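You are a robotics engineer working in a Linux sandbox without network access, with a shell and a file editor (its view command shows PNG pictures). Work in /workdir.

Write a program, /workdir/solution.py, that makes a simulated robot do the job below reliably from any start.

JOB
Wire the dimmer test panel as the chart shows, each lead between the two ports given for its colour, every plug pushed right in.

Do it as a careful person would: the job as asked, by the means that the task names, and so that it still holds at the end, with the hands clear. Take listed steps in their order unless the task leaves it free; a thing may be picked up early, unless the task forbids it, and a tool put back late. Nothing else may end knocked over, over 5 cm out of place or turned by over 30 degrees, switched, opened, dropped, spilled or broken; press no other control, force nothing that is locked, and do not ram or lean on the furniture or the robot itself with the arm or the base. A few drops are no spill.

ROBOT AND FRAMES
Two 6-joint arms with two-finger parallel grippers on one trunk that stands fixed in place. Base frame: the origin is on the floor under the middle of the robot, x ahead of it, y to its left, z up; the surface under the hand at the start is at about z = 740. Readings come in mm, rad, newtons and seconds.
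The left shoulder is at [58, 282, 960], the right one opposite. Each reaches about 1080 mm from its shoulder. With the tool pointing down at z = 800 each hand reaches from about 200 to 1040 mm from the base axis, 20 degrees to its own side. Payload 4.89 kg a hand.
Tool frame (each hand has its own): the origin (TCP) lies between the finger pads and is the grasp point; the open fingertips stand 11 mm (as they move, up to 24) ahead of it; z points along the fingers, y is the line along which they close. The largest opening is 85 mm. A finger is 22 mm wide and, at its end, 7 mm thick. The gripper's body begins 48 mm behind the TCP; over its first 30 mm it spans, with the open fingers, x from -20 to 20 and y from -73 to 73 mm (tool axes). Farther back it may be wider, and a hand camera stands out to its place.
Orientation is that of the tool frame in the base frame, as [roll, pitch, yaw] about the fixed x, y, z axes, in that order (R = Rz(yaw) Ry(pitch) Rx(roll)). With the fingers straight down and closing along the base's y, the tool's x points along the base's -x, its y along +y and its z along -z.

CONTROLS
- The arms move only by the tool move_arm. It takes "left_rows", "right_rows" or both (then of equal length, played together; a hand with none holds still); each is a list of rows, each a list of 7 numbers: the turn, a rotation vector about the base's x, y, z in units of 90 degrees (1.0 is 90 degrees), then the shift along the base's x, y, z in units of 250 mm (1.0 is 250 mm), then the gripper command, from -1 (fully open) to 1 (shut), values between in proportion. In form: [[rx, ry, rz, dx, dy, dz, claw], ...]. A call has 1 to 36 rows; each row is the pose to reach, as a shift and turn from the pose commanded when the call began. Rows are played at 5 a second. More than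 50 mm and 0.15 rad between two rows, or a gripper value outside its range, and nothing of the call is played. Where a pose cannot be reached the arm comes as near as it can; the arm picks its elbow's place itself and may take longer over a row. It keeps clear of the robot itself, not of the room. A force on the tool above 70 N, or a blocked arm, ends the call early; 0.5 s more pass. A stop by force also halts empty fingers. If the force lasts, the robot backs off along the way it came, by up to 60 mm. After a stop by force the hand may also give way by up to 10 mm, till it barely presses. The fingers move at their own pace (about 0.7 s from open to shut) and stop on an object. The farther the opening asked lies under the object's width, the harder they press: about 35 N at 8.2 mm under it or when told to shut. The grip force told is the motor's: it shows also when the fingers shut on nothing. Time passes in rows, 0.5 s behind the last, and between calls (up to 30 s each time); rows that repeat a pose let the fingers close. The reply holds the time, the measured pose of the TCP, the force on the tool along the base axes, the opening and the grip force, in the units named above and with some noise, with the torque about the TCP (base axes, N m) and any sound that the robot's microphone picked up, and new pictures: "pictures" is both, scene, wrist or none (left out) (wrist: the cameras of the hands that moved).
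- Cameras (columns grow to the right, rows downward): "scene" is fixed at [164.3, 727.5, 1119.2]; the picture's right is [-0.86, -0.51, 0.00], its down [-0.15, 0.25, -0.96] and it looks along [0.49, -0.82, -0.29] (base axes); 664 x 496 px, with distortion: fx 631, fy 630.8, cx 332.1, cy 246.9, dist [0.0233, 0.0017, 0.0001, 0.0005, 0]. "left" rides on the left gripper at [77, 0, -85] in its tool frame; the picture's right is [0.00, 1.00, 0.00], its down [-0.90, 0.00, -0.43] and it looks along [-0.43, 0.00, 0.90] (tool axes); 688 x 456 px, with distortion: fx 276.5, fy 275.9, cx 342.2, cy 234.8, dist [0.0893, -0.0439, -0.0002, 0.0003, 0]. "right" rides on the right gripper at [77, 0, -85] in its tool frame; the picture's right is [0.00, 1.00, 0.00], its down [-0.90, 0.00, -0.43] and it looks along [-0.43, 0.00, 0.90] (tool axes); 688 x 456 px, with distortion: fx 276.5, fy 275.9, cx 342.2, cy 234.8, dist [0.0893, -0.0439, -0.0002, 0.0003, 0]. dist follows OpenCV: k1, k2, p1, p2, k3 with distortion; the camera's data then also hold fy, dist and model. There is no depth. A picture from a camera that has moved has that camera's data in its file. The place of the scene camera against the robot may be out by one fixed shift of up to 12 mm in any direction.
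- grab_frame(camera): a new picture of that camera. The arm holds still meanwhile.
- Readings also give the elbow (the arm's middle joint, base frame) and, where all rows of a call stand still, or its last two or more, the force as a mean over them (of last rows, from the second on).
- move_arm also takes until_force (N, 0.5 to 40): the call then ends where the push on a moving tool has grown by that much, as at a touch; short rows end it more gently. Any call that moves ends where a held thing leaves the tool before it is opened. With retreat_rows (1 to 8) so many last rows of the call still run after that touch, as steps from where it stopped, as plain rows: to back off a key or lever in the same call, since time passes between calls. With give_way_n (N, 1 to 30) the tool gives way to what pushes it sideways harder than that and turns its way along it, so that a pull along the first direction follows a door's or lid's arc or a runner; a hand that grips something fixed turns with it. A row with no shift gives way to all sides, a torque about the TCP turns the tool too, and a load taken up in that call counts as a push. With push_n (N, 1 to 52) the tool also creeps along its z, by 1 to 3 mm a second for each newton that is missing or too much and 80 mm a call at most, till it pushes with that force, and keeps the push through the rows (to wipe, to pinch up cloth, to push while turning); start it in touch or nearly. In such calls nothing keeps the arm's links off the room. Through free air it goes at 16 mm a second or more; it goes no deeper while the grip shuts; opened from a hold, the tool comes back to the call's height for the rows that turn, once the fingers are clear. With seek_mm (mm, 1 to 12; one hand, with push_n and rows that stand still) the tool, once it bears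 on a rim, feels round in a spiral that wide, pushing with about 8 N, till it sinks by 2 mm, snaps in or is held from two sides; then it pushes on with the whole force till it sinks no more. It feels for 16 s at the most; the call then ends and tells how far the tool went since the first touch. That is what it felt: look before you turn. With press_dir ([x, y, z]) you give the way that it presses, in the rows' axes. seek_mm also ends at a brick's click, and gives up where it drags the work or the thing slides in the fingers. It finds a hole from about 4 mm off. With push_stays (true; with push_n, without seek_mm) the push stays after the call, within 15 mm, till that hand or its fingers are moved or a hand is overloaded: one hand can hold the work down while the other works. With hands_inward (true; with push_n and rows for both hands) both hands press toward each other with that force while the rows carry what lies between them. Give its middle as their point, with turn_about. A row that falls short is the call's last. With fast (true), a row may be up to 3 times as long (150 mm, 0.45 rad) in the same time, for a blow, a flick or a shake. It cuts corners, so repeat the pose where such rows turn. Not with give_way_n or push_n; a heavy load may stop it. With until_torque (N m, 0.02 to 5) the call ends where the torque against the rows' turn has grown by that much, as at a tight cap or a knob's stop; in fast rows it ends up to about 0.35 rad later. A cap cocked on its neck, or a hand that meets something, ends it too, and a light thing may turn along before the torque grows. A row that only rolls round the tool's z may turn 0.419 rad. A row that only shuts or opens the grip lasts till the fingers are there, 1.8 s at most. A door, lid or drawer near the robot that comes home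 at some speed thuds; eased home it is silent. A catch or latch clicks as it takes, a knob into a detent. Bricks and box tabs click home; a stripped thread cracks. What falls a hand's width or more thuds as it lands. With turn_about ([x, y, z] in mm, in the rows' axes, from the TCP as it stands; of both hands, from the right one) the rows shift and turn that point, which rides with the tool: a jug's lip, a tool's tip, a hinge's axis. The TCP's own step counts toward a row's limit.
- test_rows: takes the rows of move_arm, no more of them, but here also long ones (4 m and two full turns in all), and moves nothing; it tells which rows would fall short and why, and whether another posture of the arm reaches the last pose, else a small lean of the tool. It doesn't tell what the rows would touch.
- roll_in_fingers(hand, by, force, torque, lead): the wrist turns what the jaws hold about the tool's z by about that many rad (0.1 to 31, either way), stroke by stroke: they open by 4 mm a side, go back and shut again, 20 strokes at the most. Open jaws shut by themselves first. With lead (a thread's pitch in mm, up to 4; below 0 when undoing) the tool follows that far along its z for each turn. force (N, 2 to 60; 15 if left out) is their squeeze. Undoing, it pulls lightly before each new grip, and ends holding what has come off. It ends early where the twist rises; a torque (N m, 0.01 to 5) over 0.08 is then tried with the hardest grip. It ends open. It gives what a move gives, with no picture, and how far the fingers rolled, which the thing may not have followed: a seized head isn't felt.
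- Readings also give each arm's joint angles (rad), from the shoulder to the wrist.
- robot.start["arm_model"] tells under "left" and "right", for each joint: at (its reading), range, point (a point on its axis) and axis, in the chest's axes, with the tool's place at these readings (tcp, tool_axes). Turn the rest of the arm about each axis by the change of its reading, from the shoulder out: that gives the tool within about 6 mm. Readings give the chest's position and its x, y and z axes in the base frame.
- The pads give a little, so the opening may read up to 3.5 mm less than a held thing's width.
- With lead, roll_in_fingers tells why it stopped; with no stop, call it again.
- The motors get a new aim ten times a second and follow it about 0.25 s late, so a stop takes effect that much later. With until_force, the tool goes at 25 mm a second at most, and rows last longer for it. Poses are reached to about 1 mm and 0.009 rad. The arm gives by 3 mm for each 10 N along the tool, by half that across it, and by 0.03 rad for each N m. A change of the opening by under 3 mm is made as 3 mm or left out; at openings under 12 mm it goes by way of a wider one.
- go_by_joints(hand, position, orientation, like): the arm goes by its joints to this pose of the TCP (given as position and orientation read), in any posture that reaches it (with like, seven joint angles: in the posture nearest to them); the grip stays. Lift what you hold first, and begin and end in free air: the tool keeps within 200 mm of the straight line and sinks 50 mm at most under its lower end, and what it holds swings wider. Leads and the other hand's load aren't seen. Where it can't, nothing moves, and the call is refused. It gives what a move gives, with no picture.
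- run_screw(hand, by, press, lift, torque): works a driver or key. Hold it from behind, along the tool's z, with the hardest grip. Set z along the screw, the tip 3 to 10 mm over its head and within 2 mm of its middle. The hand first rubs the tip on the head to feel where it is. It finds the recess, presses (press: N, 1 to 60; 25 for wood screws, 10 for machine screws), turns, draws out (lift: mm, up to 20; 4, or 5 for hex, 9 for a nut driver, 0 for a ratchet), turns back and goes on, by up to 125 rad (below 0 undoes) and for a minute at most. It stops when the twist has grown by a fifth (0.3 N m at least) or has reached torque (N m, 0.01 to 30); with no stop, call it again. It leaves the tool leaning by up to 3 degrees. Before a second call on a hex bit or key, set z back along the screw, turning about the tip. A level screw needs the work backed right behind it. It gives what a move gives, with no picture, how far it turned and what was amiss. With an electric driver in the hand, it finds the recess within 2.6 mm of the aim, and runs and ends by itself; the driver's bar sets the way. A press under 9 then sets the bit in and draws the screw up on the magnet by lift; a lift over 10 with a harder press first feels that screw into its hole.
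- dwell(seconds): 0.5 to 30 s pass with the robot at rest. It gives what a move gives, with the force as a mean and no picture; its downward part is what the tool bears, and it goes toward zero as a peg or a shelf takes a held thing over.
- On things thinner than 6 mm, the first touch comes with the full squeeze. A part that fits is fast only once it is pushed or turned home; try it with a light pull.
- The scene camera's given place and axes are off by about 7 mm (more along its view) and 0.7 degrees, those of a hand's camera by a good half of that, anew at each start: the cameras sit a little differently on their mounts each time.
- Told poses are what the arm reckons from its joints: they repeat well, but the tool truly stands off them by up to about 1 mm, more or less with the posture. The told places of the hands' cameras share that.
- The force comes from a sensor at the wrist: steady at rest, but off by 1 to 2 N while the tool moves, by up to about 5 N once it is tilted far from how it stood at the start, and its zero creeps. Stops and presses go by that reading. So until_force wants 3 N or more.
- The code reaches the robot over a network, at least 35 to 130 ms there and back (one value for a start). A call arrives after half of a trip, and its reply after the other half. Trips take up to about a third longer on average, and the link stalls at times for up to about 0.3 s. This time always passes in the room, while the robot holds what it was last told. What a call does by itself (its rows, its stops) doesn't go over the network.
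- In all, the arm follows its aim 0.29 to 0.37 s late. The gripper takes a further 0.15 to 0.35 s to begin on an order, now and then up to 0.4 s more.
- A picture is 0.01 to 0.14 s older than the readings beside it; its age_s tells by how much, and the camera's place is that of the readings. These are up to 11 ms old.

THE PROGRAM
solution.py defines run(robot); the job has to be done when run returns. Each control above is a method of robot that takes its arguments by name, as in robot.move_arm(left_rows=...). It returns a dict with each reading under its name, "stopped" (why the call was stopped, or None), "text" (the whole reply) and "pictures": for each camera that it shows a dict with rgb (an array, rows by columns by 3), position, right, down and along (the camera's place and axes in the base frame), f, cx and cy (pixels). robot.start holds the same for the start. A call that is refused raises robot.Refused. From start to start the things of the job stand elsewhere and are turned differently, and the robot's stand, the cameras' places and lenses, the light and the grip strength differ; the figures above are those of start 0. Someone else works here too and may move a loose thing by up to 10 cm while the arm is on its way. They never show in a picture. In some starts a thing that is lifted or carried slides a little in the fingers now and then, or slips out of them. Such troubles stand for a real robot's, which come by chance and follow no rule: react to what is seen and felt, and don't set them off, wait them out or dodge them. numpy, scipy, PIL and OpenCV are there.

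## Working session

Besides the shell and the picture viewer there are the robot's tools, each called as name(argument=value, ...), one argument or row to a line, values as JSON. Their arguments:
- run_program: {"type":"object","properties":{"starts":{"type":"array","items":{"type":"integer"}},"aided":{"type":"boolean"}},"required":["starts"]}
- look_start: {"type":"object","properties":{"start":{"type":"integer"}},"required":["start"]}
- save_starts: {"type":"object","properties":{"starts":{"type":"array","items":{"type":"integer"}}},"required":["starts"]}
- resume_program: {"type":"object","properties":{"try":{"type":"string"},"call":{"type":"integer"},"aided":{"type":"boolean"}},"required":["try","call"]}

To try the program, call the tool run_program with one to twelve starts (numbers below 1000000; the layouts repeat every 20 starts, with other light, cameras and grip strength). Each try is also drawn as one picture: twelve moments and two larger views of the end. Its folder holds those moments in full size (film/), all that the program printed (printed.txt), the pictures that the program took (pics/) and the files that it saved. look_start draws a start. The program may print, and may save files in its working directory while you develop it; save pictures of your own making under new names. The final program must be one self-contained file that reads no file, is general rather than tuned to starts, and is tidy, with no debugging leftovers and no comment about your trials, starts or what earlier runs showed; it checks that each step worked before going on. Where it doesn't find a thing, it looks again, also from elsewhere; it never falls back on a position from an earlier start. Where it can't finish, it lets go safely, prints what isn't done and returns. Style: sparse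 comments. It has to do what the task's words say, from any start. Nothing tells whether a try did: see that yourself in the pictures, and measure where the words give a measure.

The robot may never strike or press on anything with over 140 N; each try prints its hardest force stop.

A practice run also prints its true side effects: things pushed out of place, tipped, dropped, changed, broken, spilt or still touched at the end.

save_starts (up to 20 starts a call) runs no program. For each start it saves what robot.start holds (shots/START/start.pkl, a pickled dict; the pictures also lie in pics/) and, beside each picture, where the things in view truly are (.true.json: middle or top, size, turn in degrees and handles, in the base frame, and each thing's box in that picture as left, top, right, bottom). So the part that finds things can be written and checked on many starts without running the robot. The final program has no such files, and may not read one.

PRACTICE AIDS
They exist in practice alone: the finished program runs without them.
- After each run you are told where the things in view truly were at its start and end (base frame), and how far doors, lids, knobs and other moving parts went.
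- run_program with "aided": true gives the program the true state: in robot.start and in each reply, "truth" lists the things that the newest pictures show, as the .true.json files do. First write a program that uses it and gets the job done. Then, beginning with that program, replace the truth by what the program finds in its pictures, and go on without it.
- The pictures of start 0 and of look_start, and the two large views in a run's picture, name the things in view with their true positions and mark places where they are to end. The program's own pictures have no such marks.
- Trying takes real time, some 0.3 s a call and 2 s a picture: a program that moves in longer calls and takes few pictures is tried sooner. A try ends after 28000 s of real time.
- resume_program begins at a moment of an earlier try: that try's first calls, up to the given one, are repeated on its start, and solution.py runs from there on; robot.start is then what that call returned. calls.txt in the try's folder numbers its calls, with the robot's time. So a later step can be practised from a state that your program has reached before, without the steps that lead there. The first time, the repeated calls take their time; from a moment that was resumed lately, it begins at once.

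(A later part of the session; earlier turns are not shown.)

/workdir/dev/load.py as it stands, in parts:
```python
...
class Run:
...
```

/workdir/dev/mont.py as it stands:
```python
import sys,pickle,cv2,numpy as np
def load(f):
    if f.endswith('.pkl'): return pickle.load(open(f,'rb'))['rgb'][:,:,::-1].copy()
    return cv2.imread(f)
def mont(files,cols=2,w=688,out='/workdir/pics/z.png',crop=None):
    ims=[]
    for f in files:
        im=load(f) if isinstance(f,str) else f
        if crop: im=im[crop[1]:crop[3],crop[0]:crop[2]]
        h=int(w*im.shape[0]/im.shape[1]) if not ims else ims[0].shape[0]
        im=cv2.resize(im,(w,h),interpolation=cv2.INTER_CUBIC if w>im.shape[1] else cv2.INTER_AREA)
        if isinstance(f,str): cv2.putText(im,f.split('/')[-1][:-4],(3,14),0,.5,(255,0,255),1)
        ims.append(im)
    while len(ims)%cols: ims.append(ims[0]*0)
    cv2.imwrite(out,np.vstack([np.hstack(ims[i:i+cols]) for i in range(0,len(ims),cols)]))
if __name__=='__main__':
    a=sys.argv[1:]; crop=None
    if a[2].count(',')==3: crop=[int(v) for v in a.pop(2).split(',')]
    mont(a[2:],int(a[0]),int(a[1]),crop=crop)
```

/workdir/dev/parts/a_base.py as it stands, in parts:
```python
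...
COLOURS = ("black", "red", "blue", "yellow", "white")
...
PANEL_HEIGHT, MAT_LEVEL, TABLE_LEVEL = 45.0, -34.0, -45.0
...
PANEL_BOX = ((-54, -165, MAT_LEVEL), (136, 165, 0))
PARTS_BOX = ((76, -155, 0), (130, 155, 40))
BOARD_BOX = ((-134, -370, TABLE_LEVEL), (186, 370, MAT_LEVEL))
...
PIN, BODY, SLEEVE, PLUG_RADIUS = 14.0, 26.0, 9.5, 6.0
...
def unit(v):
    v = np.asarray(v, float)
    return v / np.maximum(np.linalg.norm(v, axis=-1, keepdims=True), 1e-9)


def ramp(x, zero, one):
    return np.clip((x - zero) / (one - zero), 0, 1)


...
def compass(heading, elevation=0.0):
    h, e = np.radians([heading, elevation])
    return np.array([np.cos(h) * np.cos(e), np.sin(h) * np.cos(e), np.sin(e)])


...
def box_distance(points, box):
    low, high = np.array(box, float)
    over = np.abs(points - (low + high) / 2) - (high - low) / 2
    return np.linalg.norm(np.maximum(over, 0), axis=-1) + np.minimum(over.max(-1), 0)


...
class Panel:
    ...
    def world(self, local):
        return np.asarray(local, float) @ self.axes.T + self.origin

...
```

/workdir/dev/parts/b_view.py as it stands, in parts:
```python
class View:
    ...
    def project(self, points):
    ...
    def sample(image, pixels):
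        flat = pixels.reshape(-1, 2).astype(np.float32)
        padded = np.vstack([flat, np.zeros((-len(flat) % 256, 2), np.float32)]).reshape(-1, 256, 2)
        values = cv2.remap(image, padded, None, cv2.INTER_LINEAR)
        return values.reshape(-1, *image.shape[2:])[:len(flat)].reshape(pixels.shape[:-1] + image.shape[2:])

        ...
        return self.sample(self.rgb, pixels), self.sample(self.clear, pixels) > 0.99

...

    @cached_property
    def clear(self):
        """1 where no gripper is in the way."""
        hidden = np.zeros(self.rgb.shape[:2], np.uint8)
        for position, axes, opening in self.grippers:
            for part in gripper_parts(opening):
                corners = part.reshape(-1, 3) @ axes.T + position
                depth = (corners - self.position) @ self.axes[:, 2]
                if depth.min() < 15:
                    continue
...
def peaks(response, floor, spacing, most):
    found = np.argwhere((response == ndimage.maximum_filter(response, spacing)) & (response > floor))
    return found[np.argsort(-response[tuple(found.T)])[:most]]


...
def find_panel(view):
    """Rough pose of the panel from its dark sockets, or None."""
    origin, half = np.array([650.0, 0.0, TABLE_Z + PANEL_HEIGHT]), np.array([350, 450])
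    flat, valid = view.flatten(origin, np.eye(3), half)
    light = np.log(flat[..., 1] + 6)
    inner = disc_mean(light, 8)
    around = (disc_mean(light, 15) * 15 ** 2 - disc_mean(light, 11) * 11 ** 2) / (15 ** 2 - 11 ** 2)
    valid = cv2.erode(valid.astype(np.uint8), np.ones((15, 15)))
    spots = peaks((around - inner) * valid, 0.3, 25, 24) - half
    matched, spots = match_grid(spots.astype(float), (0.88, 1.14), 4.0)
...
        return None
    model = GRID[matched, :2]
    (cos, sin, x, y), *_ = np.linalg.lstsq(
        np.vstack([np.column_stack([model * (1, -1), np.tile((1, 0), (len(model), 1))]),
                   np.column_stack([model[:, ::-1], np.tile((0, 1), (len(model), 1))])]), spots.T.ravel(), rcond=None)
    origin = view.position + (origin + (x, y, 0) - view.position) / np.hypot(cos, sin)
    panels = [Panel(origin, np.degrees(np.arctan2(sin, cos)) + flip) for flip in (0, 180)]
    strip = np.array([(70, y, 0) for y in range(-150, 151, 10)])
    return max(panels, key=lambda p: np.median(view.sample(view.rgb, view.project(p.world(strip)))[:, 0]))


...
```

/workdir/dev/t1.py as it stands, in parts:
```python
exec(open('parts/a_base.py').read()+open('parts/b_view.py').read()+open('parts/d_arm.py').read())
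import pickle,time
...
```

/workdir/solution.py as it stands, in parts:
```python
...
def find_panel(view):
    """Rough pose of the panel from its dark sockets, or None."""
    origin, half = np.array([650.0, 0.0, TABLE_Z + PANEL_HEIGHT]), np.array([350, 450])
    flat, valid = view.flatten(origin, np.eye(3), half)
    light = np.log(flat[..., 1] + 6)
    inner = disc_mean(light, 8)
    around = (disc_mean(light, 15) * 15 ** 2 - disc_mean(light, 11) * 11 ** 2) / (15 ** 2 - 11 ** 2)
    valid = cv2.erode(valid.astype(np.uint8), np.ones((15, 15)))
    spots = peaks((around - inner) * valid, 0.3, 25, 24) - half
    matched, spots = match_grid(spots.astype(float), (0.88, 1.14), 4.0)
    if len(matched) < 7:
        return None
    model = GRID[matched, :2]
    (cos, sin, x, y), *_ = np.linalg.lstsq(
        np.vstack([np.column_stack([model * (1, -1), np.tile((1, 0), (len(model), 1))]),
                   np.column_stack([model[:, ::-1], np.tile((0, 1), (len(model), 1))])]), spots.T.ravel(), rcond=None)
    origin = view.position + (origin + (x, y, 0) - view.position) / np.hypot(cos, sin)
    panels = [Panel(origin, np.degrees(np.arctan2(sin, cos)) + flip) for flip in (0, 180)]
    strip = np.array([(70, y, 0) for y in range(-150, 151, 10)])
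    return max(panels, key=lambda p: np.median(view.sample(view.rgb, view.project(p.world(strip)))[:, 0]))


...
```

View /workdir/pics/z.png

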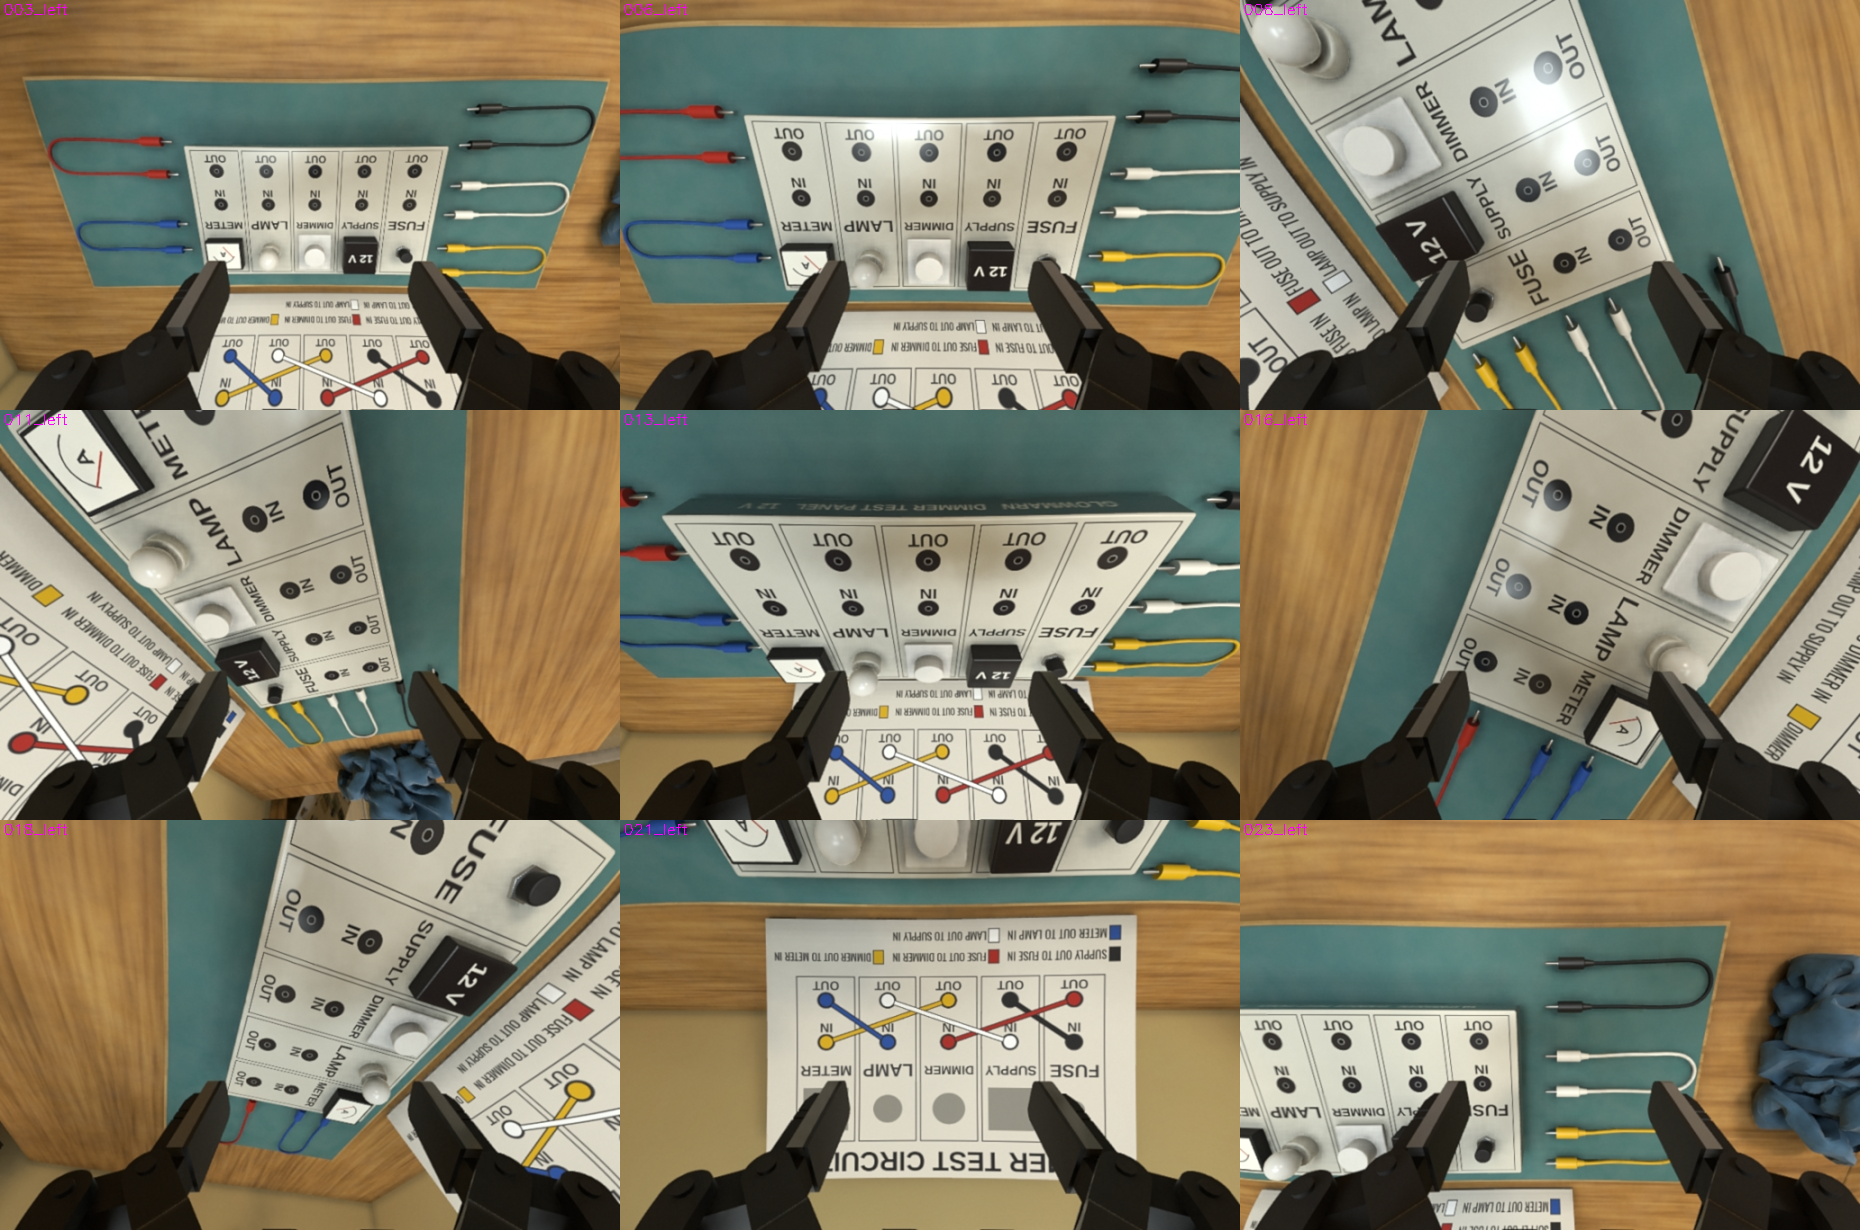

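```bash
cd /workdir/dev; cat > parts/c_plug.py <<'E'
class Plug:
    """face is the middle of the body's end at the pin; axis points along the pin."""

    def __init__(self, face, axis, score=0.0):
        self.face, self.axis, self.score = np.array(face, float), unit(axis), float(score)

    def at(self, along):
        return self.face + along * self.axis

    @property
    def tip(self):
        return self.at(PIN)

    @property
    def middle(self):
        return self.at(-BODY / 2)

    def placed(self, position, axes):
        return Plug(position + axes @ self.face, axes @ self.axis, self.score)

    def relative(self, position, axes):
        return Plug((self.face - position) @ axes, self.axis @ axes, self.score)


# Points on a plug's outline: along the axis, across it, bulge of the end face, normal (across, along), weight.
PAINTED = [(s, 6, 0, 1, 0, 1) for s in np.linspace(-24, -2, 8)] + [
    (0, 4.2, 4.3, 0, 1, 2), (-BODY, 5, -3.3, 0, -1, 0.7), (-30, 3.6, 0, 1, 0, 1), (-34, 3.2, 0, 1, 0, 1)]
BARE = [(s, 2, 0, 1, 0, 0.7) for s in (4, 7, 10, 12)] + [(PIN, 0.5, 1, 0, 1, 0.5)]
PAINTED, BARE = (np.vstack([np.array(rows) * (1, sign, 1, sign, 1, 1) for sign in (1, -1)]) for rows in (PAINTED, BARE))


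def outline(view, faces, axes, rows):
    """Outline points and normals of many plugs as the view sees them."""
    sight = unit(faces - 10 * axes - view.position)
    across = unit(np.cross(sight, axes))
    ahead = np.cross(across, sight)
    slant = np.abs((sight * axes).sum(-1, keepdims=True))
    points = faces[:, None] + rows[:, :3] @ np.stack([axes, across, slant * ahead], 1)
    return points, rows[:, 3:5] @ np.stack([across, ahead], 1)


def colour_score(views, panel, colour, faces, axes):
    """About 1 where a plug of this colour stands out in all the views, 0 where nothing does."""
    total, count = 0.0, 4.0
    tail = np.array([(s, r, 0, 0, 0, 0) for s in (-41, -47, 19, 25) for r in (-2.5, 0, 2.5)])
    for view in views:
        likeness = view.likeness[colour]
        points, normals = outline(view, faces, axes, PAINTED)
        pixels = view.project(np.stack([points - 2.2 * normals, points + 2.4 * normals]))
        inner, outer = view.sample(likeness, pixels)
        weights = view.sample(view.clear, pixels).min(0) * view.over_panel(points, panel) * PAINTED[:, 5]
        pixels = view.project(outline(view, faces, axes, tail)[0])
        ends = (view.sample(likeness, pixels) * view.sample(view.clear, pixels)).reshape(-1, 4, 3).max(-1)
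        total += (weights * inner * (1 - 0.8 * outer)).sum(1) + weights.mean(1) * (ends @ (1, 1, -1, -1))
        count += weights.sum(1)
    return total / count


def edge_score(views, panel, faces, axes):
    total, count = 0.0, 4.0
    rows = np.vstack([PAINTED, BARE])
    for view in views:
        points, normals = outline(view, faces, axes, rows)
        step = 0.9 * np.linalg.norm(faces[0] - view.position) / view.focal[0]
        pixels = view.project(np.stack([points - step * normals, points + step * normals]))
        inner, outer = view.sample(view.rgb, pixels)
        contrast = np.linalg.norm(inner - outer, axis=-1) / (np.linalg.norm(inner + outer, axis=-1).mean() + 20)
        weights = view.sample(view.clear, pixels).min(0) * view.over_panel(points, panel) * rows[:, 5]
        total += (weights * np.sqrt(contrast + 0.01)).sum(1)
        count += weights.sum(1)
    return total / count


def climb(score, start, spread, rounds):
    """Maximises score, a function of many rows of parameters, by drawing ever closer to the best."""
    random = np.random.default_rng(0)
    middle, cover = np.array(start, float), np.diag(np.square(spread))
    for _ in range(rounds):
        tries = np.vstack([middle, random.multivariate_normal(middle, cover, 255)])
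        best = tries[np.argsort(-score(tries))[:24]]
        cover = 0.25 * cover + 0.75 * (best - middle).T @ (best - middle) / len(best)
        middle = best.mean(0)
    return middle


def fit_plug(views, panel, colour, guess, freedom, fine=True):
    """Fits a plug near guess; freedom's rows are the shifts and turns (about its middle) by which it may be off."""
    def poses(steps):
        moves = steps @ freedom
        axes = Rotation.from_rotvec(moves[:, 3:]).apply(guess.axis)
        return guess.middle + moves[:, :3] + BODY / 2 * axes, axes

    def rough(steps):
        return colour_score(views, panel, colour, *poses(steps))

    best = climb(rough, np.zeros(len(freedom)), np.ones(len(freedom)), 7)
    if fine:
        best = climb(lambda steps: 0.4 * rough(steps) + edge_score(views, panel, *poses(steps)),
                     best, np.full(len(freedom), 0.3), 9)
    (face,), (axis,) = poses(best[None])
    return Plug(face, axis, rough(best[None])[0])


def free_moves(plug, shift=3.0, angle=0.25):
    pivots = np.linalg.svd(plug.axis[None])[2][1:]
    return np.block([[shift * np.eye(3), np.zeros((3, 3))], [np.zeros((2, 3)), angle * pivots]])


def thick_spots(views, panel, colour, middle, reach):
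    """Places near middle where all the views show something of this colour that is as thick as a plug."""
    x, y, _ = panel.local(middle)
    places = np.stack(np.meshgrid(np.arange(x - reach[0], x + reach[0], 4.0), np.arange(y - reach[1], y + reach[1], 4.0),
                                  np.arange(TABLE_LEVEL + 5, 60, 4.0), indexing="ij"), -1).astype(np.float32)
    total, count = 0.0, 0.8
    points = panel.world(places)
    for view in views:
        mask = (view.likeness[colour] > 0.4).astype(np.uint8)
        inside = cv2.distanceTransform(cv2.morphologyEx(mask, cv2.MORPH_CLOSE, np.ones((3, 3))), cv2.DIST_L2, 3)
        pixels = view.project(points)
        scale = np.linalg.norm(points - view.position, axis=-1) / view.focal[0]
        broad = view.sample(cv2.dilate(inside, np.ones((13, 13))), pixels) * scale
        weights = view.sample(view.clear, pixels) * view.over_panel(points, panel)
        total += weights * ramp(view.sample(inside, pixels) * scale, 1.0, 5.0) * (1 - 0.5 * ramp(broad, 9, 13))
        count += weights
    solid = np.min([box_distance(places, box) for box in (PANEL_BOX, PARTS_BOX, BOARD_BOX)], axis=0) < 2
    response = ndimage.gaussian_filter(total / count * ~solid, 0.7)
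    return points[tuple(peaks(response, 0.15, 5, 14).T)]


def find_plugs(views, panel, colour, middle, reach, seated):
    """The loose plugs of a colour within reach (x, y) of middle, the plainest first."""
    axes = np.array([compass(heading, rise) for rise in range(-90, 31, 15)
                     for heading in np.arange(0, 360, 15 / max(np.cos(np.radians(rise)), 0.04))])
    guesses = []
    for spot in thick_spots(views, panel, colour, middle, reach):
        faces = np.vstack([spot + along * axes for along in (5, 13, 21)])
        scores = colour_score(views, panel, colour, faces, np.tile(axes, (3, 1)))
        guesses.append(Plug(faces[scores.argmax()], axes[scores.argmax() % len(axes)], scores.max()))
    plugs = []
    for guess in sorted(guesses, key=lambda plug: -plug.score)[:6]:
        if guess.score < 0.25 or any(np.linalg.norm(guess.middle - other.middle) < 9 for other in plugs + seated):
            continue
        both = [guess, Plug(guess.at(-BODY), -guess.axis)]
        plug = max((fit_plug(views, panel, colour, way, free_moves(way), False) for way in both), key=lambda p: p.score)
        plug = fit_plug(views, panel, colour, plug, free_moves(plug))
        if plug.score > 0.45 and all(np.linalg.norm(plug.middle - other.middle) > 11 for other in plugs + seated):
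            plugs.append(plug)
    return sorted(plugs, key=lambda plug: -plug.score)


E
python3 - <<'E'
import re
s=open('parts/b_view.py').read()
s=s.replace('''    @cached_property
    def clear(self):''','''    def over_panel(self, points, panel):
        """False where the panel hides a point."""
        eye, local = panel.local(self.position), panel.local(points)
        crossing = eye[:2] + (local - eye)[..., :2] * (eye[2] / np.maximum(eye[2] - local[..., 2:], 1))
        return (local[..., 2] > -2) | ((crossing < PANEL_BOX[0][:2]) | (crossing > PANEL_BOX[1][:2])).any(-1)

    @cached_property
    def clear(self):''')
s=s.replace("    if len(matched) < 7:\n        return None\n    model","    if len(matched) < 6 or not {0, 4} <= set(matched % 5):\n        return None\n    model")
open('parts/b_view.py','w').write(s)
E
cat >> load.py <<'E'
def draw(view,plugs,centre=None,half=45,zoom=4,mask=False):
    c=view.project(centre if centre is not None else plugs[0].middle); x0,y0=np.round(c-half).astype(int)
    M=np.float32([[zoom,0,(-x0+.5)*zoom-.5],[0,zoom,(-y0+.5)*zoom-.5]])
    src=view.rgb if not mask else view.rgb+(1-view.clear[...,None])*np.float32([30,0,30])
    im=cv2.warpAffine(np.clip(src,0,255).astype(np.uint8)[:,:,::-1],M,(2*half*zoom,)*2,flags=cv2.INTER_CUBIC)
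    for p in plugs:
        pts=view.project(outline(view,p.face[None],p.axis[None],np.vstack([PAINTED,BARE]))[0][0])
        for q in pts: cv2.circle(im,tuple(np.round((M@[*q,1])*8).astype(int).tolist()),10,(255,0,255),-1,cv2.LINE_AA,3)
    return im
def tplugs(truth,colour): return [t for t in truth if t['name']==colour+' test plug']
def report(p,truth,colour):
    c=p.at(-6); T=tplugs(truth,colour); t=min(T,key=lambda t:np.linalg.norm(c-t['centre'])) if T else None
    return f"{colour} sc {p.score:.2f} c {c.round(1)} head {np.degrees(np.arctan2(p.axis[1],p.axis[0])):.1f} tilt {np.degrees(np.arccos(-p.axis[2])):.1f}"+(f" | err {(c-t['centre']).round(1)} true tilt {t.get('tilt')}" if t else '')
E
cat > t2.py <<'E'
exec(open('load.py').read())
for st in [0,3,15,17,19,10]:
    r=Run(f'007_start{st}'); vs=[r.view(i) for i in (0,1,8,2)]; truth=r.log[0]['truth']
    for c in COLOURS:
        t=time.time(); ps=find_plugs(vs,r.panel,c,r.panel.world([0,0,0]),(200,380),[])
        for p in ps: print(st,report(p,truth,c),round(time.time()-t,1))
        if not ps: print(st,c,'none')
E
python3 t2.py
```

```text
0 black sc 0.92 c [546.1 214.5 757.6] head -90.0 tilt 93.0 | err [0.1 0.5 0.6] true tilt 90 2.2
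0 black sc 0.92 c [502.1 214.5 758. ] head -89.5 tilt 91.9 | err [0.1 0.5 1. ] true tilt 90 2.2
0 black sc 0.91 c [ 616.4 -117.1  801. ] head 104.3 tilt 147.2 | err [  70.4 -331.1   44. ] true tilt 90 2.2
0 black sc 0.86 c [622.5 -61.7 782.9] head 91.9 tilt 119.7 | err [  76.5 -275.7   25.9] true tilt 90 2.2
0 black sc 0.86 c [621.6 131.3 784.9] head -62.1 tilt 120.3 | err [ 75.6 -82.7  27.9] true tilt 90 2.2
0 black sc 0.84 c [ 572.9 -119.5  796.7] head 160.5 tilt 146.9 | err [  26.9 -333.5   39.7] true tilt 90 2.2
0 red sc 1.00 c [ 542.3 -209.3  755.5] head 89.9 tilt 93.0 | err [ 0.3 -1.3 -1.5] true tilt 90 1.8
0 red sc 1.00 c [ 586.6 -210.1  754.3] head 90.3 tilt 92.5 | err [ 0.6 -2.1 -2.7] true tilt 90 1.8
0 red sc 0.86 c [822.6  72.6 785.6] head 7.5 tilt 65.1 | err [236.6 280.6  28.6] true tilt 90 1.8
0 red sc 0.56 c [ 544.7 -245.8  763.8] head 84.3 tilt 132.3 | err [  2.7 -37.8   6.8] true tilt 90 1.8
0 red sc 0.53 c [ 587.8 -282.   764.3] head 92.6 tilt 129.1 | err [  1.8 -74.    7.3] true tilt 90 1.8
0 blue sc 0.99 c [ 662.6 -209.1  755.9] head 90.6 tilt 92.1 | err [ 0.6 -1.1 -1.1] true tilt 90 1.9
0 blue sc 0.98 c [ 707.7 -209.5  754.3] head 43.3 tilt 39.0 | err [ 1.7 -1.5 -2.7] true tilt 90 1.9
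0 blue sc 0.90 c [800.5 207.  765.7] head 2.1 tilt 38.7 | err [ 94.5 415.    8.7] true tilt 90 1.9
0 blue sc 0.58 c [ 671.5 -352.2  748.4] head -74.9 tilt 97.2 | err [   9.5 -144.2   -8.6] true tilt 90 1.9
0 blue sc 0.56 c [ 701.6 -339.8  750.9] head -126.2 tilt 119.2 | err [  -4.4 -131.8   -6.1] true tilt 90 1.9
0 blue sc 0.54 c [ 684.2 -248.9  786.1] head 119.7 tilt 122.9 | err [-21.8 -40.9  29.1] true tilt 90 1.9
0 yellow sc 1.03 c [701.7 214.3 758.7] head -92.5 tilt 94.3 | err [-0.3  0.3  1.7] true tilt 90 1.9
0 yellow sc 1.02 c [745.9 214.3 758.4] head -92.7 tilt 94.2 | err [-0.1  0.3  1.4] true tilt 90 1.9
0 yellow sc 0.78 c [815.4 -59.9 793.4] head -11.6 tilt 58.5 | err [  69.4 -273.9   36.4] true tilt 90 1.9
0 yellow sc 0.52 c [722.2 358.5 755.7] head 63.9 tilt 52.2 | err [ 20.2 144.5  -1.3] true tilt 90 1.9
0 yellow sc 0.46 c [707.4 347.  755. ] head -124.0 tilt 106.5 | err [  5.4 133.   -2. ] true tilt 90 1.9
0 white sc 1.00 c [644.3 215.  762.4] head -95.2 tilt 102.9 | err [-1.7  1.   5.4] true tilt 90 1.9
0 white sc 0.99 c [601.4 215.1 760.6] head -92.6 tilt 99.7 | err [-0.6  1.1  3.6] true tilt 90 1.9
0 white sc 0.85 c [664.5  76.6 780.9] head 89.6 tilt 89.9 | err [  18.5 -137.4   23.9] true tilt 90 1.9
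0 white sc 0.54 c [671.3 127.4 834.4] head -5.1 tilt 107.7 | err [ 25.3 -86.6  77.4] true tilt 90 1.9
0 white sc 0.50 c [599.4 120.5 842.3] head 47.7 tilt 38.1 | err [ -2.6 -93.5  85.3] true tilt 90 1.9
3 black sc 0.93 c [596.1 163.2 757.8] head -89.7 tilt 94.4 | err [ 0.1 -0.8  0.8] true tilt 90 2.1
3 black sc 0.92 c [552.4 164.  757.1] head -89.0 tilt 92.8 | err [0.4 0.  0.1] true tilt 90 2.1
3 black sc 0.90 c [670.7  80.1 785.2] head -178.7 tilt 118.1 | err [ 74.7 -83.9  28.2] true tilt 90 2.1
3 black sc 0.90 c [ 664.3 -171.   796.7] head 141.1 tilt 142.7 | err [  68.3 -335.    39.7] true tilt 90 2.1
3 black sc 0.84 c [ 628.7 -172.9  785.2] head -27.7 tilt 35.7 | err [  32.7 -336.9   28.2] true tilt 90 2.1
3 black sc 0.71 c [ 677.  -116.2  777.4] head -48.9 tilt 46.0 | err [  81.  -280.2   20.4] true tilt 90 2.1
3 red sc 1.00 c [ 590.6 -258.7  758. ] head 90.6 tilt 93.4 | err [-1.4 -0.7  1. ] true tilt 90 2.1
3 red sc 1.00 c [ 634.5 -259.3  757.5] head 91.5 tilt 93.5 | err [-1.5 -1.3  0.5] true tilt 90 2.1
3 red sc 0.90 c [870.3   3.8 784.2] head 2.9 tilt 66.9 | err [234.3 261.8  27.2] true tilt 90 2.1
3 red sc 0.57 c [ 590.5 -368.9  770.5] head -87.6 tilt 127.8 | err [  -1.5 -110.9   13.5] true tilt 90 2.1
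3 red sc 0.51 c [ 639.4 -317.5  752.5] head 91.7 tilt 124.5 | err [  3.4 -59.5  -4.5] true tilt 90 2.1
3 red sc 0.49 c [ 593.7 -328.8  753.9] head 85.4 tilt 114.2 | err [  1.7 -70.8  -3.1] true tilt 90 2.1
3 blue sc 1.00 c [ 755.2 -260.6  756.4] head 90.2 tilt 90.7 | err [-0.8 -2.6 -0.6] true tilt 90 2.1
3 blue sc 1.00 c [ 710.6 -259.4  757.7] head 89.8 tilt 91.7 | err [-1.4 -1.4  0.7] true tilt 90 2.1
3 blue sc 0.76 c [770.9 143.9 832.5] head 7.0 tilt 48.5 | err [ 14.9 401.9  75.5] true tilt 90 2.1
3 blue sc 0.69 c [863.8 139.4 758.2] head 12.1 tilt 63.9 | err [107.8 397.4   1.2] true tilt 90 2.1
3 blue sc 0.67 c [ 704.9 -368.2  783.6] head 116.2 tilt 123.4 | err [  -7.1 -110.2   26.6] true tilt 90 2.1
3 yellow sc 1.03 c [751.9 162.7 757.8] head -92.8 tilt 94.4 | err [-0.1 -1.3  0.8] true tilt 90 1.8
3 yellow sc 1.02 c [796.  162.7 757.8] head -92.6 tilt 94.1 | err [ 0.  -1.3  0.8] true tilt 90 1.8
3 yellow sc 0.83 c [ 858.7 -127.   794.5] head -14.6 tilt 61.3 | err [  62.7 -291.    37.5] true tilt 90 1.8
3 yellow sc 0.77 c [ 819.4 -116.6  827. ] head -27.0 tilt 50.8 | err [  23.4 -280.6   70. ] true tilt 90 1.8
3 yellow sc 0.54 c [757.2 291.9 754.4] head 77.8 tilt 93.8 | err [  5.2 127.9  -2.6] true tilt 90 1.8
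3 yellow sc 0.46 c [731.1 161.2 825.2] head -27.9 tilt 46.2 | err [-20.9  -2.8  68.2] true tilt 90 1.8
3 white sc 1.00 c [694.4 163.9 762. ] head -95.7 tilt 103.9 | err [-1.6 -0.1  5. ] true tilt 90 2.0
3 white sc 0.96 c [651.7 163.7 759. ] head -92.3 tilt 97.5 | err [-0.3 -0.3  2. ] true tilt 90 2.0
3 white sc 0.80 c [778.9 152.7 846.3] head 2.7 tilt 61.7 | err [ 82.9 -11.3  89.3] true tilt 90 2.0
3 white sc 0.76 c [852.8 154.6 747.8] head 81.9 tilt 87.6 | err [156.8  -9.4  -9.2] true tilt 90 2.0
3 white sc 0.56 c [684.1  77.5 793.8] head -110.4 tilt 135.7 | err [-11.9 -86.5  36.8] true tilt 90 2.0
3 white sc 0.48 c [687.1  68.8 842.6] head -59.0 tilt 135.6 | err [ -8.9 -95.2  85.6] true tilt 90 2.0
15 black sc 0.92 c [ 619.1 -117.2  798.6] head 106.1 tilt 146.1 | err [  73.1 -331.2   41.6] true tilt 90 2.0
15 black sc 0.90 c [502.9 215.2 757.7] head -89.8 tilt 91.9 | err [0.9 1.2 0.7] true tilt 90 2.0
15 black sc 0.87 c [546.9 215.4 757.7] head -90.2 tilt 93.3 | err [0.9 1.4 0.7] true tilt 90 2.0
15 black sc 0.86 c [ 579.9 -119.8  787.3] head -21.8 tilt 25.3 | err [  33.9 -333.8   30.3] true tilt 90 2.0
15 black sc 0.86 c [620.6  69.8 786.1] head -177.4 tilt 154.4 | err [  74.6 -144.2   29.1] true tilt 90 2.0
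15 black sc 0.78 c [617.1 123.7 801.7] head -92.7 tilt 146.9 | err [ 71.1 -90.3  44.7] true tilt 90 2.0
15 red sc 0.99 c [ 543.9 -208.   757.3] head 90.1 tilt 92.6 | err [ 1.9 -0.   0.3] true tilt 90 1.9
15 red sc 0.98 c [ 587.9 -207.5  758.2] head 90.1 tilt 92.8 | err [1.9 0.5 1.2] true tilt 90 1.9
15 red sc 0.81 c [813.5  55.6 794.2] head 7.1 tilt 60.9 | err [227.5 263.6  37.2] true tilt 90 1.9
15 red sc 0.53 c [ 588.  -292.4  742.5] head -88.2 tilt 49.7 | err [  2.  -84.4 -14.5] true tilt 90 1.9
15 red sc 0.52 c [ 550.8 -347.9  746.5] head -74.4 tilt 80.2 | err [   8.8 -139.9  -10.5] true tilt 90 1.9
15 blue sc 0.99 c [ 709.8 -209.9  754.7] head 90.7 tilt 91.6 | err [ 3.8 -1.9 -2.3] true tilt 90 2.1
15 blue sc 0.98 c [ 665.8 -210.7  753.4] head 90.2 tilt 91.0 | err [ 3.8 -2.7 -3.6] true tilt 90 2.1
15 blue sc 0.89 c [799.6 191.8 767.2] head 177.5 tilt 116.8 | err [ 93.6 399.8  10.2] true tilt 90 2.1
15 blue sc 0.76 c [747.7 194.9 812.8] head 3.9 tilt 50.5 | err [ 41.7 402.9  55.8] true tilt 90 2.1
15 blue sc 0.53 c [ 693.8 -240.3  775.1] head 120.8 tilt 124.7 | err [-12.2 -32.3  18.1] true tilt 90 2.1
15 blue sc 0.53 c [ 711.2 -294.5  756.3] head 127.3 tilt 145.1 | err [  5.2 -86.5  -0.7] true tilt 90 2.1
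15 yellow sc 1.02 c [702.4 215.6 759. ] head -92.1 tilt 93.9 | err [0.4 1.6 2. ] true tilt 90 2.1
15 yellow sc 1.00 c [746.1 215.6 759.1] head -93.8 tilt 95.2 | err [0.1 1.6 2.1] true tilt 90 2.1
15 yellow sc 0.85 c [811.  -74.9 792.8] head -19.5 tilt 45.7 | err [  65.  -288.9   35.8] true tilt 90 2.1
15 yellow sc 0.47 c [708.7 349.5 754.6] head -126.6 tilt 109.6 | err [  6.7 135.5  -2.4] true tilt 90 2.1
15 white sc 1.01 c [645.4 215.6 761.4] head -92.3 tilt 95.8 | err [-0.6  1.6  4.4] true tilt 90 1.7
15 white sc 1.00 c [601.7 215.9 762.5] head -92.8 tilt 102.9 | err [-0.3  1.9  5.5] true tilt 90 1.7
15 white sc 0.72 c [669.9 124.  839.7] head -146.3 tilt 126.4 | err [ 23.9 -90.   82.7] true tilt 90 1.7
15 white sc 0.65 c [650.3  79.5 859.9] head 24.4 tilt 41.2 | err [   4.3 -134.5  102.9] true tilt 90 1.7
15 white sc 0.63 c [656.3  62.1 800.4] head -147.4 tilt 149.1 | err [  10.3 -151.9   43.4] true tilt 90 1.7
17 black sc 0.99 c [545.8 214.5 761.4] head -91.5 tilt 104.9 | err [-0.2  0.5  4.4] true tilt 90 1.8
17 black sc 0.95 c [502.4 213.8 757.8] head -89.7 tilt 90.5 | err [ 0.4 -0.2  0.8] true tilt 90 1.8
17 black sc 0.90 c [ 618.9 -120.5  795.1] head 83.6 tilt 142.1 | err [  72.9 -334.5   38.1] true tilt 90 1.8
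17 black sc 0.84 c [618.9 125.5 795. ] head -82.7 tilt 140.5 | err [ 72.9 -88.5  38. ] true tilt 90 1.8
17 black sc 0.83 c [622.8  69.2 782.1] head 173.1 tilt 98.8 | err [  76.8 -144.8   25.1] true tilt 90 1.8
17 black sc 0.73 c [ 573.1 -118.2  798.5] head 149.9 tilt 144.0 | err [  27.1 -332.2   41.5] true tilt 90 1.8
17 red sc 0.99 c [ 587.9 -211.9  752.1] head 51.6 tilt 17.4 | err [ 1.9 -3.9 -4.9] true tilt 90 2.0
17 red sc 0.98 c [ 543.2 -211.8  750.5] head 82.2 tilt 22.6 | err [ 1.2 -3.8 -6.5] true tilt 90 2.0
17 red sc 0.87 c [820.5  55.2 785.3] head 4.7 tilt 64.3 | err [234.5 263.2  28.3] true tilt 90 2.0
17 red sc 0.52 c [ 549.8 -342.8  759.6] head -71.6 tilt 124.8 | err [   7.8 -134.8    2.6] true tilt 90 2.0
17 red sc 0.49 c [ 558.3 -355.2  747.6] head -141.3 tilt 53.0 | err [  16.3 -147.2   -9.4] true tilt 90 2.0
17 blue sc 0.99 c [ 707.7 -209.4  756. ] head 90.7 tilt 92.3 | err [ 1.7 -1.4 -1. ] true tilt 90 2.0
17 blue sc 0.99 c [ 662.7 -208.7  757.2] head 90.5 tilt 92.6 | err [ 0.7 -0.7  0.2] true tilt 90 2.0
17 blue sc 0.89 c [793.2 190.6 777.3] head -2.0 tilt 62.3 | err [ 87.2 398.6  20.3] true tilt 90 2.0
17 blue sc 0.58 c [ 673.6 -355.5  744.9] head -84.1 tilt 123.0 | err [  11.6 -147.5  -12.1] true tilt 90 2.0
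17 blue sc 0.55 c [ 699.6 -294.6  761.6] head 118.3 tilt 120.9 | err [ -6.4 -86.6   4.6] true tilt 90 2.0
17 blue sc 0.52 c [ 698.  -304.1  764.4] head -75.1 tilt 55.9 | err [ -8.  -96.1   7.4] true tilt 90 2.0
17 yellow sc 1.04 c [701.7 214.1 758.6] head -92.2 tilt 94.7 | err [-0.3  0.1  1.6] true tilt 90 1.9
17 yellow sc 1.00 c [745.9 214.3 758.7] head -93.3 tilt 95.9 | err [-0.1  0.3  1.7] true tilt 90 1.9
17 yellow sc 0.87 c [815.3 -78.1 783.3] head -17.9 tilt 32.4 | err [  69.3 -292.1   26.3] true tilt 90 1.9
17 yellow sc 0.52 c [709.8 351.1 750.8] head 68.7 tilt 82.0 | err [  7.8 137.1  -6.2] true tilt 90 1.9
17 yellow sc 0.49 c [742.3 268.2 765.9] head -113.7 tilt 126.5 | err [-3.7 54.2  8.9] true tilt 90 1.9
17 yellow sc 0.47 c [739.7 344.1 753.7] head -71.6 tilt 105.2 | err [ -6.3 130.1  -3.3] true tilt 90 1.9
17 white sc 1.01 c [601.1 214.8 762.5] head -92.8 tilt 103.9 | err [-0.9  0.8  5.5] true tilt 90 2.1
17 white sc 1.00 c [643.9 214.5 763. ] head -95.9 tilt 104.3 | err [-2.1  0.5  6. ] true tilt 90 2.1
17 white sc 0.61 c [643.3  49.3 825.3] head -142.8 tilt 145.0 | err [  -2.7 -164.7   68.3] true tilt 90 2.1
17 white sc 0.60 c [634.5 128.5 794.6] head -110.7 tilt 137.1 | err [-11.5 -85.5  37.6] true tilt 90 2.1
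19 black sc 0.91 c [502.4 214.3 756.6] head -89.8 tilt 94.2 | err [ 0.4  0.3 -0.4] true tilt 90 2.2
19 black sc 0.91 c [ 573.8 -119.3  798.1] head 89.7 tilt 150.2 | err [  27.8 -333.3   41.1] true tilt 90 2.2
19 black sc 0.91 c [621.2 129.9 785.9] head -174.1 tilt 127.7 | err [ 75.2 -84.1  28.9] true tilt 90 2.2
19 black sc 0.90 c [ 616.4 -117.7  800.6] head 108.3 tilt 146.8 | err [  70.4 -331.7   43.6] true tilt 90 2.2
19 black sc 0.90 c [546.6 214.2 757. ] head -90.3 tilt 94.2 | err [0.6 0.2 0. ] true tilt 90 2.2
19 black sc 0.79 c [613.2 116.7 811.8] head 64.9 tilt 29.4 | err [ 67.2 -97.3  54.8] true tilt 90 2.2
19 red sc 0.99 c [ 586.5 -211.9  753.2] head 89.9 tilt 91.5 | err [ 0.5 -3.9 -3.8] true tilt 90 2.1
19 red sc 0.99 c [ 542.  -211.3  753.8] head 89.9 tilt 91.7 | err [-0.  -3.3 -3.2] true tilt 90 2.1
19 red sc 0.87 c [816.4  54.2 781.8] head 13.1 tilt 35.1 | err [230.4 262.2  24.8] true tilt 90 2.1
19 blue sc 0.99 c [ 663.6 -212.   753.2] head 89.9 tilt 90.7 | err [ 1.6 -4.  -3.8] true tilt 90 1.9
19 blue sc 0.97 c [ 711.4 -215.8  747.7] head 47.7 tilt 41.9 | err [ 5.4 -7.8 -9.3] true tilt 90 1.9
19 blue sc 0.86 c [795.5 188.6 769.2] head 178.6 tilt 117.3 | err [ 89.5 396.6  12.2] true tilt 90 1.9
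19 blue sc 0.83 c [766.3 190.3 795.9] head 5.0 tilt 50.4 | err [ 60.3 398.3  38.9] true tilt 90 1.9
19 blue sc 0.55 c [ 702.4 -347.5  747.1] head -109.7 tilt 96.3 | err [  -3.6 -139.5   -9.9] true tilt 90 1.9
19 blue sc 0.52 c [ 702.6 -298.1  766.1] head 123.0 tilt 141.1 | err [ -3.4 -90.1   9.1] true tilt 90 1.9
19 yellow sc 1.02 c [746.3 213.6 757.6] head -94.6 tilt 95.8 | err [ 0.3 -0.4  0.6] true tilt 90 2.1
19 yellow sc 1.01 c [700.8 213.9 760.2] head -97.0 tilt 101.4 | err [-1.2 -0.1  3.2] true tilt 90 2.1
19 yellow sc 0.84 c [813.1 -78.3 787.7] head -18.6 tilt 45.4 | err [  67.1 -292.3   30.7] true tilt 90 2.1
19 yellow sc 0.55 c [693.2 159.7 828.8] head 52.1 tilt 47.6 | err [ -8.8 -54.3  71.8] true tilt 90 2.1
19 yellow sc 0.45 c [709.9 348.7 753.6] head -129.4 tilt 108.4 | err [  7.9 134.7  -3.4] true tilt 90 2.1
19 white sc 0.98 c [601.8 213.9 760.4] head -91.3 tilt 95.9 | err [-0.2 -0.1  3.4] true tilt 90 2.2
19 white sc 0.97 c [645.1 213.7 761. ] head -92.3 tilt 95.9 | err [-0.9 -0.3  4. ] true tilt 90 2.2
19 white sc 0.84 c [664.9  53.1 780.8] head -90.9 tilt 91.3 | err [  18.9 -160.9   23.8] true tilt 90 2.2
19 white sc 0.75 c [657.8 -97.6 839.5] head 111.6 tilt 129.6 | err [  11.8 -311.6   82.5] true tilt 90 2.2
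19 white sc 0.59 c [672.9 117.  844.5] head -52.4 tilt 131.8 | err [ 26.9 -97.   87.5] true tilt 90 2.2
10 black sc 0.97 c [502.9 214.6 757.8] head -89.7 tilt 91.8 | err [0.9 0.6 0.8] true tilt 90 2.1
10 black sc 0.94 c [546.8 214.7 757.2] head -90.2 tilt 92.8 | err [0.8 0.7 0.2] true tilt 90 2.1
10 black sc 0.89 c [ 618.4 -118.3  798.3] head 102.7 tilt 145.7 | err [  72.4 -332.3   41.3] true tilt 90 2.1
10 black sc 0.88 c [ 574.8 -120.3  795.4] head 65.3 tilt 144.3 | err [  28.8 -334.3   38.4] true tilt 90 2.1
10 black sc 0.86 c [623.  -61.5 783.9] head 89.9 tilt 121.0 | err [  77.  -275.5   26.9] true tilt 90 2.1
10 black sc 0.79 c [615.  126.7 797.5] head -147.9 tilt 145.4 | err [ 69.  -87.3  40.5] true tilt 90 2.1
10 red sc 0.99 c [ 586.9 -208.   758.2] head 89.9 tilt 92.5 | err [ 0.9 -0.   1.2] true tilt 90 1.9
10 red sc 0.96 c [ 542.7 -215.4  747.1] head 92.0 tilt 13.8 | err [ 0.7 -7.4 -9.9] true tilt 90 1.9
10 red sc 0.80 c [806.4  53.5 790.6] head 9.9 tilt 36.2 | err [220.4 261.5  33.6] true tilt 90 1.9
10 red sc 0.58 c [ 538.5 -297.3  751.9] head 96.5 tilt 123.7 | err [ -3.5 -89.3  -5.1] true tilt 90 1.9
10 red sc 0.55 c [ 546.2 -320.1  771.7] head -78.9 tilt 122.6 | err [   4.2 -112.1   14.7] true tilt 90 1.9
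10 red sc 0.52 c [ 550.  -337.9  764.4] head -66.7 tilt 141.0 | err [   8.  -129.9    7.4] true tilt 90 1.9
10 blue sc 0.99 c [ 663.  -208.6  757.2] head 90.4 tilt 92.3 | err [ 1.  -0.6  0.2] true tilt 90 2.1
10 blue sc 0.98 c [ 707.2 -208.8  757. ] head 91.0 tilt 92.6 | err [ 1.2 -0.8  0. ] true tilt 90 2.1
10 blue sc 0.86 c [785.3 190.8 784. ] head 177.5 tilt 141.0 | err [ 79.3 398.8  27. ] true tilt 90 2.1
10 blue sc 0.84 c [728.6 192.3 828.3] head -6.5 tilt 50.7 | err [ 22.6 400.3  71.3] true tilt 90 2.1
10 blue sc 0.59 c [ 673.1 -354.6  745.4] head -96.0 tilt 146.2 | err [  11.1 -146.6  -11.6] true tilt 90 2.1
10 blue sc 0.54 c [ 692.  -277.6  774.9] head 118.8 tilt 122.3 | err [-14.  -69.6  17.9] true tilt 90 2.1
10 yellow sc 1.03 c [702.4 214.3 758.7] head -91.7 tilt 93.9 | err [0.4 0.3 1.7] true tilt 90 2.1
10 yellow sc 1.02 c [746.3 214.3 758.8] head -92.5 tilt 93.8 | err [0.3 0.3 1.8] true tilt 90 2.1
10 yellow sc 0.83 c [815.3 -77.9 784.2] head -17.3 tilt 34.2 | err [  69.3 -291.9   27.2] true tilt 90 2.1
10 yellow sc 0.48 c [707.6 346.4 754.8] head -123.9 tilt 105.6 | err [  5.6 132.4  -2.2] true tilt 90 2.1
10 white sc 1.00 c [601.6 215.1 762.7] head -93.2 tilt 103.6 | err [-0.4  1.1  5.7] true tilt 90 2.2
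10 white sc 1.00 c [644.7 215.  762.6] head -95.3 tilt 102.3 | err [-1.3  1.   5.6] true tilt 90 2.2
10 white sc 0.85 c [664.9  51.6 781.1] head -90.8 tilt 91.1 | err [  18.9 -162.4   24.1] true tilt 90 2.2
10 white sc 0.80 c [719.8 203.1 847.9] head -172.7 tilt 113.3 | err [ 73.8 -10.9  90.9] true tilt 90 2.2
10 white sc 0.64 c [698.5  88.7 825.3] head -94.4 tilt 164.9 | err [  52.5 -125.3   68.3] true tilt 90 2.2
```

```bash
cd /workdir/dev; cat > t3.py <<'E'
exec(open('load.py').read())
ims=[]
for st in [0,15,17]:
    r=Run(f'007_start{st}')
    for i,c,xy in [(8,'white',(602,208)),(4,'white',(602,208)),(8,'black',(546,208)),(5,'blue',(662,-202))]:
        v=r.view(i); p=Plug([*xy,757],[0,-np.sign(xy[1]),0])
        ims.append(draw(v,[p],half=29,zoom=4))
        rgb=v.rgb; v.rgb=np.dstack([v.likeness[c]*255]*3); ims.append(draw(v,[p],half=29,zoom=4))
mont(ims,8,232)
E
python3 t3.py
```

```text
(no output)
```

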